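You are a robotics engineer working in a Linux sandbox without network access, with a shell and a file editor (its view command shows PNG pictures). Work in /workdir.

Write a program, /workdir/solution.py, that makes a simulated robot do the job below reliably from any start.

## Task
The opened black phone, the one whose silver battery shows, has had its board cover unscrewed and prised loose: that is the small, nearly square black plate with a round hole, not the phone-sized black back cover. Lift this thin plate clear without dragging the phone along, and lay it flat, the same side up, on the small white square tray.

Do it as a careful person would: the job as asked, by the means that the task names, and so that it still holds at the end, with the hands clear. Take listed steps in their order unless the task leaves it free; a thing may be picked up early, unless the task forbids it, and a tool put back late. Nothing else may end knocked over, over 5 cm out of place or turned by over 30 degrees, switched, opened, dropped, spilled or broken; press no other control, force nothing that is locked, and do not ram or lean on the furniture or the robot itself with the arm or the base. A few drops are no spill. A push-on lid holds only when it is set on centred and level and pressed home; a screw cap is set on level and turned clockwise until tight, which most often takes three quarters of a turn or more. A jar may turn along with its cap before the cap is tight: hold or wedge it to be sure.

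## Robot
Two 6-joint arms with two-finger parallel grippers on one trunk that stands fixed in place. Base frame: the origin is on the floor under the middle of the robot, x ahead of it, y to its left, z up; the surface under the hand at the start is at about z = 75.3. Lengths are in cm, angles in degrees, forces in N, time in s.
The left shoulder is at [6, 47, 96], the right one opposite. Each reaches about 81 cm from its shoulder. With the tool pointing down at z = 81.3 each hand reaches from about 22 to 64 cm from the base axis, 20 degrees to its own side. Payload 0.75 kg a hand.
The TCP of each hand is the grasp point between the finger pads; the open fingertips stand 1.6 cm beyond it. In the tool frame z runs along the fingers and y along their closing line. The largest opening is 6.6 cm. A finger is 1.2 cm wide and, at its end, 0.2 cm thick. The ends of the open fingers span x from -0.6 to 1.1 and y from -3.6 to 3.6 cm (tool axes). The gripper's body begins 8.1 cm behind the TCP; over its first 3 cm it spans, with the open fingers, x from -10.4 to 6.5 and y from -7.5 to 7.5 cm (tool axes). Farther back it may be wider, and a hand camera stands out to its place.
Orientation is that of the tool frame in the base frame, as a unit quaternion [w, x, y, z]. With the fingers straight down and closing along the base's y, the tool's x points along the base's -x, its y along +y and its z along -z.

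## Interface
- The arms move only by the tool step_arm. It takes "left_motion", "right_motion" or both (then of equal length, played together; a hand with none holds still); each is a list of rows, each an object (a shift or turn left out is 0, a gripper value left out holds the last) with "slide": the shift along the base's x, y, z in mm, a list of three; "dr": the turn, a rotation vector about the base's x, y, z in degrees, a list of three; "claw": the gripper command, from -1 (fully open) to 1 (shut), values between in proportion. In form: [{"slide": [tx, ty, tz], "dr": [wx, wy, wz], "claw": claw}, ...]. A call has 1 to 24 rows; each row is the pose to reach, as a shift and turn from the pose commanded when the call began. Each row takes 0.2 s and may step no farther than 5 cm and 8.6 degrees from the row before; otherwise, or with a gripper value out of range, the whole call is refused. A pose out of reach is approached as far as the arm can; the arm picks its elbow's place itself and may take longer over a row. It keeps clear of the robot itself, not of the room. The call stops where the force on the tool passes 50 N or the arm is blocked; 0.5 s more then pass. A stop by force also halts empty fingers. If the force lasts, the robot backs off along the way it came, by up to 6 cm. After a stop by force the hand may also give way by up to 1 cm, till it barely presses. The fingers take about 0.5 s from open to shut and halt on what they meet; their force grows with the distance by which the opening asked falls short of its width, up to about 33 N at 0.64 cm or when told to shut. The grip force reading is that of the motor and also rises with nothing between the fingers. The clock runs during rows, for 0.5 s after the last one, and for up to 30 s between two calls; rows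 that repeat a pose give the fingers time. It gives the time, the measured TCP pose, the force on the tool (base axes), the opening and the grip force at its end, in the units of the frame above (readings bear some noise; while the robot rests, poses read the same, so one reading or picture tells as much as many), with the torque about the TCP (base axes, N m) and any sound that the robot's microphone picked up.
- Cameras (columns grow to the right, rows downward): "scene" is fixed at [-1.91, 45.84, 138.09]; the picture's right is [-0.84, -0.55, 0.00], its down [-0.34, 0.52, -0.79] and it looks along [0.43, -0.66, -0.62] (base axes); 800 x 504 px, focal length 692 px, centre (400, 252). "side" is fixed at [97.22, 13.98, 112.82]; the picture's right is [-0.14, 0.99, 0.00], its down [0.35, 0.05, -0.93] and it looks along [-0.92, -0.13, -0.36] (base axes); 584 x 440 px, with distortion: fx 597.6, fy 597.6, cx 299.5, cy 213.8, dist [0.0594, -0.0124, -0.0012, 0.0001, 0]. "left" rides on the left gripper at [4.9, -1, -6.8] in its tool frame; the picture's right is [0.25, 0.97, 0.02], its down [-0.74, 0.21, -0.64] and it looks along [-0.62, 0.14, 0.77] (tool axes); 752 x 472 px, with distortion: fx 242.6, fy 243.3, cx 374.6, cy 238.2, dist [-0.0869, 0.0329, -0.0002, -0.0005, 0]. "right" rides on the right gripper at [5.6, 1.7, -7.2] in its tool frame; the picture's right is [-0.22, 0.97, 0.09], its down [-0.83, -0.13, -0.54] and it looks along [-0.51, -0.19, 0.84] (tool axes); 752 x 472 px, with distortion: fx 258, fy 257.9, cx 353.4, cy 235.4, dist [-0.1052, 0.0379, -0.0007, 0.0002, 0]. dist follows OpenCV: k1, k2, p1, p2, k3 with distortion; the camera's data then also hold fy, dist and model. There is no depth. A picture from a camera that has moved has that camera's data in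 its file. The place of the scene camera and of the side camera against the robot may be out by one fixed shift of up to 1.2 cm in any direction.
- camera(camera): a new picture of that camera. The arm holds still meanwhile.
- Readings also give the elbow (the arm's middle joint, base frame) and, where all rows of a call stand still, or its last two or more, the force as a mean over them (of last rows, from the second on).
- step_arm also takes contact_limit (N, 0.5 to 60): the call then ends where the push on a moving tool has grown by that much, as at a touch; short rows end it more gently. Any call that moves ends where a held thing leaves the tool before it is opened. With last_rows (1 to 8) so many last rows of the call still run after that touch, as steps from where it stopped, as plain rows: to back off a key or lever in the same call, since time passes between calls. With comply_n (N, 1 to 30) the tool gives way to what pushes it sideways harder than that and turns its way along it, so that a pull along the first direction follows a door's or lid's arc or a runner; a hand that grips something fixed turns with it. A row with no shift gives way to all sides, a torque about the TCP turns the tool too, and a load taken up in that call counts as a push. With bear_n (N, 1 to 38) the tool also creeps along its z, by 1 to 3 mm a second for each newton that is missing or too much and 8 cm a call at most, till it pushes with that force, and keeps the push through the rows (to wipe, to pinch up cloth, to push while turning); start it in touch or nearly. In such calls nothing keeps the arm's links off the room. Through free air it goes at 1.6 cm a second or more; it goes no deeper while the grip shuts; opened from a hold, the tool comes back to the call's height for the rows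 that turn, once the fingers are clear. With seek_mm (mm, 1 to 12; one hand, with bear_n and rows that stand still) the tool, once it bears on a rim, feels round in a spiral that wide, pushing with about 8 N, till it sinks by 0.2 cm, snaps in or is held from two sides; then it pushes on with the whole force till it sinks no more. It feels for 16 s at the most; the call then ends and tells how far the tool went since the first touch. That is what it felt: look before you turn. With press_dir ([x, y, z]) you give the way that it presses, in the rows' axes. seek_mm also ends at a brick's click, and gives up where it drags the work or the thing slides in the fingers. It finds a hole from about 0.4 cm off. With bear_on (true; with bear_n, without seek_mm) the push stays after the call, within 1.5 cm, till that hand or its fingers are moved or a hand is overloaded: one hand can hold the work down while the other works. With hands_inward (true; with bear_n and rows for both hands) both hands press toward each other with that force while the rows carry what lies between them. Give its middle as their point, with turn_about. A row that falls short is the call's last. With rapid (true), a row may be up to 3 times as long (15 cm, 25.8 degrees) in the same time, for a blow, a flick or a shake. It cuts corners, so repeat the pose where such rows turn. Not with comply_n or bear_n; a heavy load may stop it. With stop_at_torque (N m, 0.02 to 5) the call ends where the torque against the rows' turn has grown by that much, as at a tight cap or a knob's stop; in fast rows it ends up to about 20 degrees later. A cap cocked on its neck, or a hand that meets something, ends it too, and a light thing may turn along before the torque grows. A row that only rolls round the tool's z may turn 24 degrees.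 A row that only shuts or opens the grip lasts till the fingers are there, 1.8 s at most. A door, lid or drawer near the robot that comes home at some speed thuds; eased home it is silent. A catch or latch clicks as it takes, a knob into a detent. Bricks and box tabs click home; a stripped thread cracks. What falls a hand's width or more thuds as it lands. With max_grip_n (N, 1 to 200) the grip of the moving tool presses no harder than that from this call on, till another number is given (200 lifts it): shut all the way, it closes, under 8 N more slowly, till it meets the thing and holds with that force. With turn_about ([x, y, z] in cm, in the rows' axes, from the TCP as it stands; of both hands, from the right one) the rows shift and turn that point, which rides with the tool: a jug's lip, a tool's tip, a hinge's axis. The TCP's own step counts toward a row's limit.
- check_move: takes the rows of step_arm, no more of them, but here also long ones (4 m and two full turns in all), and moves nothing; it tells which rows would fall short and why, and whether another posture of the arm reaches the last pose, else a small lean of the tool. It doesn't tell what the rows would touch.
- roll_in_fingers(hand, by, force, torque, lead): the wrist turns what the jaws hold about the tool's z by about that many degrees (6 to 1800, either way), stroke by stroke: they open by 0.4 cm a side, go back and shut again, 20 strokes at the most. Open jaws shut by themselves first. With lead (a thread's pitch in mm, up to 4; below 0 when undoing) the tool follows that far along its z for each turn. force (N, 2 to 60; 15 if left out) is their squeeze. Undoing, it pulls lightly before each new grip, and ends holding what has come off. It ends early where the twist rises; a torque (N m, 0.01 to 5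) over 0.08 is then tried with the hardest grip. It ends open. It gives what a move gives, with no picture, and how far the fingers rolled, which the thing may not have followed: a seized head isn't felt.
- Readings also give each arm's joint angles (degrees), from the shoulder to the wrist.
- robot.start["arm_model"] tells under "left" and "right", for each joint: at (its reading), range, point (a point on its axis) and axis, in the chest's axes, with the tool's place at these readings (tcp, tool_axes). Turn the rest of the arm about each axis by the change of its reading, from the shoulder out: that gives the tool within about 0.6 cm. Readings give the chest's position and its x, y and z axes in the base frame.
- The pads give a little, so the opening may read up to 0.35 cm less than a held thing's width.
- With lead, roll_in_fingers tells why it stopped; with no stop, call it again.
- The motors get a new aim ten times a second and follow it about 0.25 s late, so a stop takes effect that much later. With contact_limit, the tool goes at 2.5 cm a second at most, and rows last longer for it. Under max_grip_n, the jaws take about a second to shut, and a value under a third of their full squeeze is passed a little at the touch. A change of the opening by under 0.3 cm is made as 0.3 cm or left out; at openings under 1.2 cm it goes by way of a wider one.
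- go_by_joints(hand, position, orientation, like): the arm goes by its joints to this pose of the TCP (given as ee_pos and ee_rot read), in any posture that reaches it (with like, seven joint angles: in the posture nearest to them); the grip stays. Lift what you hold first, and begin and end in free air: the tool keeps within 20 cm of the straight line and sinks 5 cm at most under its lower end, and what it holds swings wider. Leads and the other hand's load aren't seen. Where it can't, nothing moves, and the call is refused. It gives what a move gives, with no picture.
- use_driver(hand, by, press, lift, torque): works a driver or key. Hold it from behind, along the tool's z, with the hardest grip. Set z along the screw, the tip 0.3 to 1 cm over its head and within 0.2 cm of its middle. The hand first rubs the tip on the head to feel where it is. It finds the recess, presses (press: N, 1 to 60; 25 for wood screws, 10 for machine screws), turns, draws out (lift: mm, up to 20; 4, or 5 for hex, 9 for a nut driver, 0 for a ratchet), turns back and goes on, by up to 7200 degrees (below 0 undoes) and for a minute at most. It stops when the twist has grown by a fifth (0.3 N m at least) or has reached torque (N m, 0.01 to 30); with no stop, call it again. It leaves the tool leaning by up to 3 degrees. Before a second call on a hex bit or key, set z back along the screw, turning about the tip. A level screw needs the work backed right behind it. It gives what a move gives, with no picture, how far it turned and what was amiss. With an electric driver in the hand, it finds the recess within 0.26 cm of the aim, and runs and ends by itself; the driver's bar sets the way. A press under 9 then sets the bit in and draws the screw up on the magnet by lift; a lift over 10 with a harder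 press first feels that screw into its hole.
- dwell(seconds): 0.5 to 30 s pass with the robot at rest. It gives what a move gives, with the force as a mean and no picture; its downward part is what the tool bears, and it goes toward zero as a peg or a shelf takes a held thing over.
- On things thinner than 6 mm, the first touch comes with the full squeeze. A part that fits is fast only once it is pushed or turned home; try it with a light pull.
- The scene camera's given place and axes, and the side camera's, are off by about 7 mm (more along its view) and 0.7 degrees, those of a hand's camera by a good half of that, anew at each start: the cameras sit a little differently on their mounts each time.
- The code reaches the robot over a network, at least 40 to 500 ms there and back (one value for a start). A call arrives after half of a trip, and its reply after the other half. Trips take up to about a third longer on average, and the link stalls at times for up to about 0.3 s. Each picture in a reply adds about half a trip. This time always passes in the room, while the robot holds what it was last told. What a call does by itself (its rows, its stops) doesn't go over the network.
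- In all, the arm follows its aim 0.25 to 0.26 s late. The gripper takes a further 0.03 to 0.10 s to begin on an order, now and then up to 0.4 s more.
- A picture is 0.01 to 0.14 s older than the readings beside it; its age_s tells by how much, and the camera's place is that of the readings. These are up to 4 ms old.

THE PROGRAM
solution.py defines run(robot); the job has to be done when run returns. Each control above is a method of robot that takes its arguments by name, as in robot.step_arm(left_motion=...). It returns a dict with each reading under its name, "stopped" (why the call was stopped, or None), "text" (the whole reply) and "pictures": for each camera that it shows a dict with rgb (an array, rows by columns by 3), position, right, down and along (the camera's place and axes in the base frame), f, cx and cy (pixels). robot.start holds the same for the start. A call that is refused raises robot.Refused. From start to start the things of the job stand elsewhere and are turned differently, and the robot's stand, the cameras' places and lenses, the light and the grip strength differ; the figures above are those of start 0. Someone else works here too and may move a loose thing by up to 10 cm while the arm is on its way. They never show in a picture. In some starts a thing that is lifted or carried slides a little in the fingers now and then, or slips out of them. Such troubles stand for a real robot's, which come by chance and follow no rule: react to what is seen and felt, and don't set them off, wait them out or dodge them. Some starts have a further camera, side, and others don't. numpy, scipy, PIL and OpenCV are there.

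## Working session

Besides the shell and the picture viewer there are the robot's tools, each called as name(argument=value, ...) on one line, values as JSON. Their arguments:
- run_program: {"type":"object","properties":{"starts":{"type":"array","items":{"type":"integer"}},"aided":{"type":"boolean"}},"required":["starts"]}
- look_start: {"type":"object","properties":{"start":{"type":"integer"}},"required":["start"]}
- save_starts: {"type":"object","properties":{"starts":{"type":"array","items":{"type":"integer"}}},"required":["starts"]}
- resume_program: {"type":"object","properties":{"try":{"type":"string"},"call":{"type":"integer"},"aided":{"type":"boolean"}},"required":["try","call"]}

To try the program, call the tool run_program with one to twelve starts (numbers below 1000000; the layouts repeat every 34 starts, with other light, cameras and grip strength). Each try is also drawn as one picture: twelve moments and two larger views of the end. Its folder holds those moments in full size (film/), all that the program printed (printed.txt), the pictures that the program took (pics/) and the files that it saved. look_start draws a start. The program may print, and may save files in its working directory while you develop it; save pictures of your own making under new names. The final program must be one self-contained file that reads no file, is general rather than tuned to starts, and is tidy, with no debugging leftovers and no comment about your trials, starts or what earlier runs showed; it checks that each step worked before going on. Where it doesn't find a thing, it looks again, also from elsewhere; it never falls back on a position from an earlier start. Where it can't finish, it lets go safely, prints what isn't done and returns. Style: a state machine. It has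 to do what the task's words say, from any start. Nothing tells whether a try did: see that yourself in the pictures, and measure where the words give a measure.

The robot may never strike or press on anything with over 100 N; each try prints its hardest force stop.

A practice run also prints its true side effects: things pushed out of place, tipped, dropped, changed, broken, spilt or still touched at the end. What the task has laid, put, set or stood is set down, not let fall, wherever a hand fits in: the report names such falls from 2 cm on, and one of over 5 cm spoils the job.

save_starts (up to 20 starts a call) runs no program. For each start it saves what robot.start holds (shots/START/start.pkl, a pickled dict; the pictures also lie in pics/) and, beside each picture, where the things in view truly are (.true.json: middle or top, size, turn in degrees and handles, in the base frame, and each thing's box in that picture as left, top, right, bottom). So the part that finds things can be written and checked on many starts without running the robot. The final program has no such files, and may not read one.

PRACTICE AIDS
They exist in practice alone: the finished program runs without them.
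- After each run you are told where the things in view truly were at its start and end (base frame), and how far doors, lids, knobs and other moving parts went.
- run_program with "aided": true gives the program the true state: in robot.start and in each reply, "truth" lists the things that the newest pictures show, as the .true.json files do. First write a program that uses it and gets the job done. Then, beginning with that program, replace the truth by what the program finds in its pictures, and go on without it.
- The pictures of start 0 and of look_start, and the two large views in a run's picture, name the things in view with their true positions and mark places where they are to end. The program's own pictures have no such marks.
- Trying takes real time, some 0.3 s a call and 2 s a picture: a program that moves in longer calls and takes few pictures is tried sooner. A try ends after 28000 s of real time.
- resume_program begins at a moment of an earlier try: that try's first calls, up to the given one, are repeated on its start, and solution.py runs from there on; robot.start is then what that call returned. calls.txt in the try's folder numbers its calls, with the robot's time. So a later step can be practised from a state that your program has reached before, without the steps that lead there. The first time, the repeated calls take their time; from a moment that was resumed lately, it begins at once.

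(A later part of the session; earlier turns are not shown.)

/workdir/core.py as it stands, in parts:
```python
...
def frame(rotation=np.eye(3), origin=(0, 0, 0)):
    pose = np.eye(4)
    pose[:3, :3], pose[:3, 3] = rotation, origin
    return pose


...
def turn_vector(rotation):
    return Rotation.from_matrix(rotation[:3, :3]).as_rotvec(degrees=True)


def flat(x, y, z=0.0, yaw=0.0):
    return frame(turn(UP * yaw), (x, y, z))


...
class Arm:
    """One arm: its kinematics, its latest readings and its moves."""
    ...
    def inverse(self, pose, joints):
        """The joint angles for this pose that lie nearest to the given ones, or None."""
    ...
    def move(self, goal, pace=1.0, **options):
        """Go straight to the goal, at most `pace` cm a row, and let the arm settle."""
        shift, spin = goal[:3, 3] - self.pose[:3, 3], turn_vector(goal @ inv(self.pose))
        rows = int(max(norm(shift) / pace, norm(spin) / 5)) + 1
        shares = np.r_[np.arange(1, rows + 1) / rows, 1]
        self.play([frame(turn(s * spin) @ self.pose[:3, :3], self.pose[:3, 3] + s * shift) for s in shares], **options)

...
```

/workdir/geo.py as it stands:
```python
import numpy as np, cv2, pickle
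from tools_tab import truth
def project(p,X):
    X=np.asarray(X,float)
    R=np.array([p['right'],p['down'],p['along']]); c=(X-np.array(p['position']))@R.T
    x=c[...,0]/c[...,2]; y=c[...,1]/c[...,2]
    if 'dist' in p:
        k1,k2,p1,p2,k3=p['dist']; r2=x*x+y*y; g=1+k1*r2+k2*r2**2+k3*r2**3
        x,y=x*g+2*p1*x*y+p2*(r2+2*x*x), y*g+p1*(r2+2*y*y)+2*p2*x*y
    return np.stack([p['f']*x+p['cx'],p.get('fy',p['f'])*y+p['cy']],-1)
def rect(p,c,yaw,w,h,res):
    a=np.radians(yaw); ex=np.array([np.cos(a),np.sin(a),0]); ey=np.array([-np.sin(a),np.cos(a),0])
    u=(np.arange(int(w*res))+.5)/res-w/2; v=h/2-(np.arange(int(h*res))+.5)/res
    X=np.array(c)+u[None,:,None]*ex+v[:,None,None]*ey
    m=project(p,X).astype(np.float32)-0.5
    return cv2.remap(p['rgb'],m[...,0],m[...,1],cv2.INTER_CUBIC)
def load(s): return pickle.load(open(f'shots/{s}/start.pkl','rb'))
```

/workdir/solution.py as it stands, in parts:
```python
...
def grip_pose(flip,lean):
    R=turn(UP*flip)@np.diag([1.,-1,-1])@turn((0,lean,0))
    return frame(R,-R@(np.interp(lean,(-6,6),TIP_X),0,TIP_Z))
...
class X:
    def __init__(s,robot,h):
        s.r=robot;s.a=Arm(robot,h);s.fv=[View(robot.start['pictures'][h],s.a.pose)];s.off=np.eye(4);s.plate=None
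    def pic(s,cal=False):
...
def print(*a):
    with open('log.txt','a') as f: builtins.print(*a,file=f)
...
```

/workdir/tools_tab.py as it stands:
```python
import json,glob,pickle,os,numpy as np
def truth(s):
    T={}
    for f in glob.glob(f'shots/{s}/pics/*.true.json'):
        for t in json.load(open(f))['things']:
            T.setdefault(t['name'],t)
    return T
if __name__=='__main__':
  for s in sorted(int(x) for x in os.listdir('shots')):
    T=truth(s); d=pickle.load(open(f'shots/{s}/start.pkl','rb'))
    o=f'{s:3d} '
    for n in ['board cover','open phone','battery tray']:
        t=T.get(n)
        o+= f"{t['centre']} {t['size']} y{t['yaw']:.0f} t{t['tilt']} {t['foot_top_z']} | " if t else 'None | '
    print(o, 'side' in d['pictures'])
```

View /workdir/v/r.png

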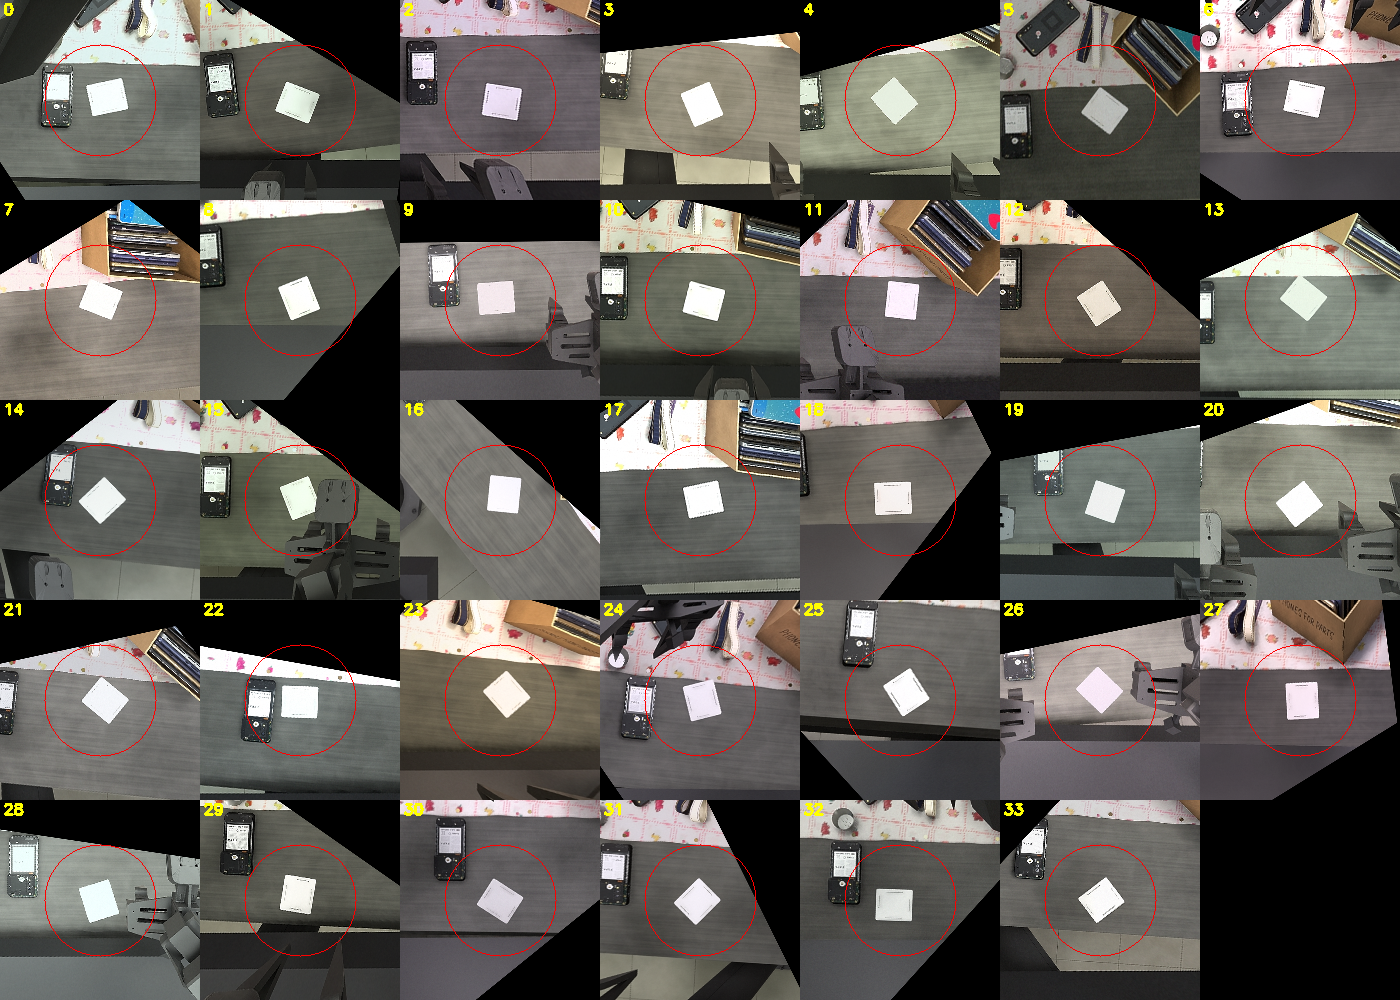

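```bash
cd /workdir && cat > t3.py <<'E'
from geo import *
ims=[]
for s in (0,8,18,27,32,6,3,33):
    S=load(s);p=S['pictures']['scene'];print(s,p['position'])
    im=rect(p,(15,-15,89.2),-90,60,30,5).copy()
    for x in range(0,31,5): cv2.line(im,(0,150-5*x),(20,150-5*x),(255,0,0));cv2.putText(im,str(x),(22,154-5*x),0,.35,(255,255,0),1)
    ims.append((255*(im/255)**.6).astype(np.uint8))
a=np.vstack([np.hstack(ims[i:i+4]) for i in range(0,8,4)])
b=np.hstack([cv2.resize(load(s)['pictures']['side']['rgb'],(600,450)) for s in (0,8) ])
cv2.imwrite('v/r.png',np.vstack([a,b])[...,::-1])
E
python3 t3.py
cp exp_head.txt solution.py; cat >> solution.py <<'E'
def run(robot):
    L=Arm(robot,'left');L.move(frame(L.pose[:3,:3],(32,47,105)),3)
    a=Arm(robot,'right')
    for x,yaw,lean in ((24,0,30),(24,45,30),(24,90,30),(24,90,0),(24,0,0),(28,0,0),(30,0,30),(35,0,30),(35,170,30),(35,-90,30),(65,0,0)):
        g=flat(x,-15,76,yaw)@grip_pose(0,lean)
        try:r=robot.check_move(right_motion=[{"slide": (10 * (g[:3, 3] - a.pose[:3, 3])).tolist(),"dr": turn_vector(g @ inv(a.pose)).tolist()}])
        except robot.Refused as e:r=str(e)
        print(x,yaw,lean,a.inverse(g,a.joints),r)
E
```

```text
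0 [ -1.91  45.84 138.09]
8 [-11.89 -47.16 129.4 ]
18 [-12.1  -42.54 128.28]
27 [-25.81 -36.78 138.97]
32 [ -5.55 -40.78 141.27]
6 [-12.88  28.91 146.  ]
3 [ 78.12   1.92 138.57]
33 [ 67.67  39.15 123.16]
```

View /workdir/v/r.png

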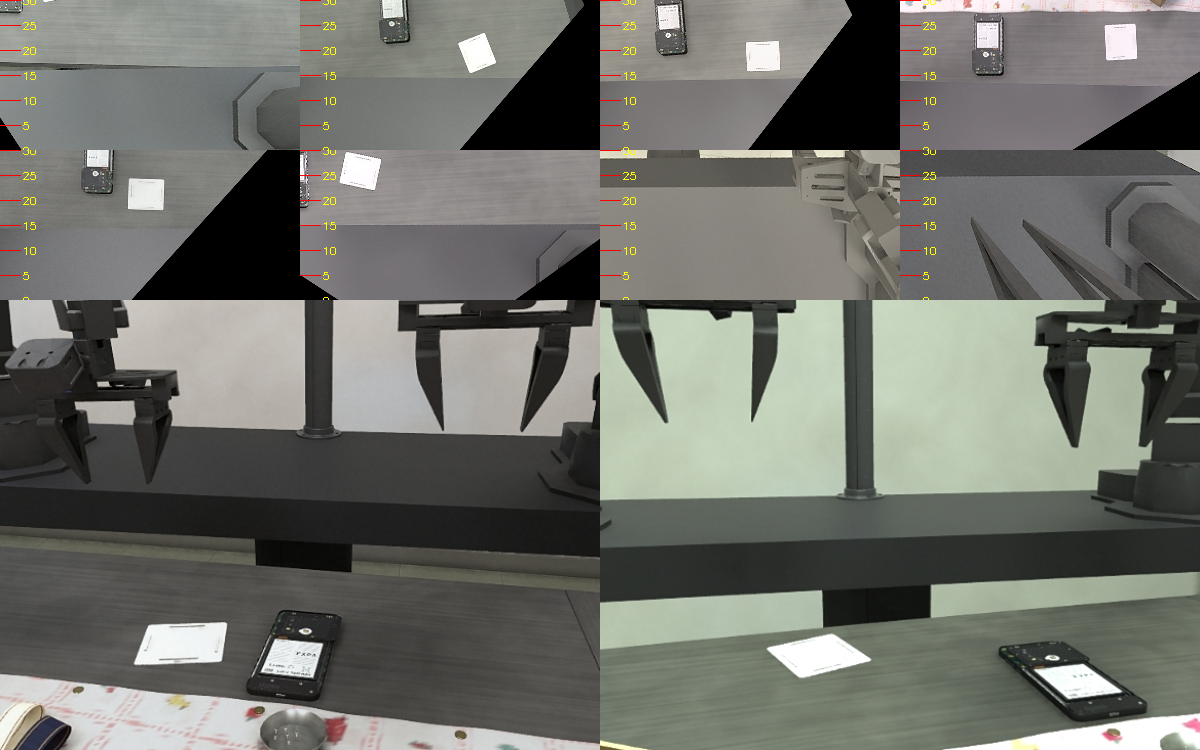

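run_program(starts=[8], aided=true)

```text
start 8: the program ran to its end; ended at 6 s after 12 calls; force stops 0; side effects: none; picture: runs/008_start8/film.png
truly, at the start (base frame, cm): board cover middle [36.5, 11.9, 74.8], turned 95.0 degrees; battery tray middle [30.6, -10.7, 74.2], turned -68.0 degrees; phone battery middle [42.0, 11.8, 74.6], turned 95.0 degrees; open phone middle [40.8, 11.7, 74.4], turned 95.0 degrees; speaker cover middle [47.3, 12.3, 74.7], turned 95.0 degrees; screw dish middle [56.0, 14.6, 74.8], turned 44.0 degrees; phone middle [61.9, -22.9, 78.1], turned 140.0 degrees; phone middle [62.6, -23.6, 78.2], turned 139.0 degrees; phone middle [63.5, -23.9, 78.1], turned 136.0 degrees; phone middle [64.2, -24.6, 78.2], turned 111.0 degrees; phone frame middle [65.1, -25.0, 78.2], turned 106.0 degrees; back cover middle [65.8, 4.9, 74.5], turned -136.0 degrees; phone middle [67.4, -25.3, 77.6], turned 136.0 degrees; phone middle [67.7, -26.1, 78.2], turned 131.0 degrees; wrist strap middle [63.6, -7.2, 75.0], its own corners [[71.0, -7.9, 74.9], [70.8, -5.9, 74.8], [70.8, -5.9, 74.7], [71.0, -7.9, 74.7]], 54% lying open; swivel cap middle [68.6, 24.6, 74.9], turned to 0.0 degrees (shut 0.0, open 360.0)
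truly, at the end (base frame, cm): board cover middle [36.5, 11.9, 74.8], turned 95.0 degrees; battery tray middle [30.6, -10.7, 74.2], turned -68.0 degrees; bottle cap middle [42.8, 60.8, 87.7], turned 52.0 degrees; distilled water bottle middle [42.8, 60.8, 81.0], turned 52.0 degrees; phone middle [61.9, -22.9, 78.1], turned 140.0 degrees; phone middle [62.6, -23.6, 78.2], turned 139.0 degrees; phone middle [63.5, -23.9, 78.1], turned 136.0 degrees; phone middle [64.2, -24.6, 78.2], turned 111.0 degrees; phone frame middle [65.1, -25.0, 78.2], turned 106.0 degrees; phone middle [67.4, -25.3, 77.6], turned 136.0 degrees; phone middle [67.7, -26.1, 78.2], turned 131.0 degrees; wrist strap middle [63.6, -7.2, 75.0], its own corners [[71.0, -7.9, 74.9], [70.8, -5.9, 74.8], [70.8, -5.9, 74.7], [71.0, -7.9, 74.7]], 54% lying open; phone screen middle [68.2, -26.3, 78.1], turned 134.0 degrees; phone middle [68.6, -27.0, 78.1], turned 135.0 degrees; batteries drawer middle [33.8, 81.3, 86.3], slid to 0.0 (shut 0.0, open 9.0); wrist strap middle [64.5, -4.9, 74.8], its own corners [[71.0, -7.2, 74.4], [71.4, -5.0, 74.4], [71.4, -5.0, 74.3], [71.0, -7.2, 74.3]], 61% lying open
truly, parts that move: swivel cap turns from 0 (shut) to 360 (open) degrees: 0 at the start, 0 to 0 on the way, 0 at the end; batteries drawer slides from 0 (shut) to 90 (open) mm: 0 at the start, 0 to 0 on the way, 0 at the end
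```

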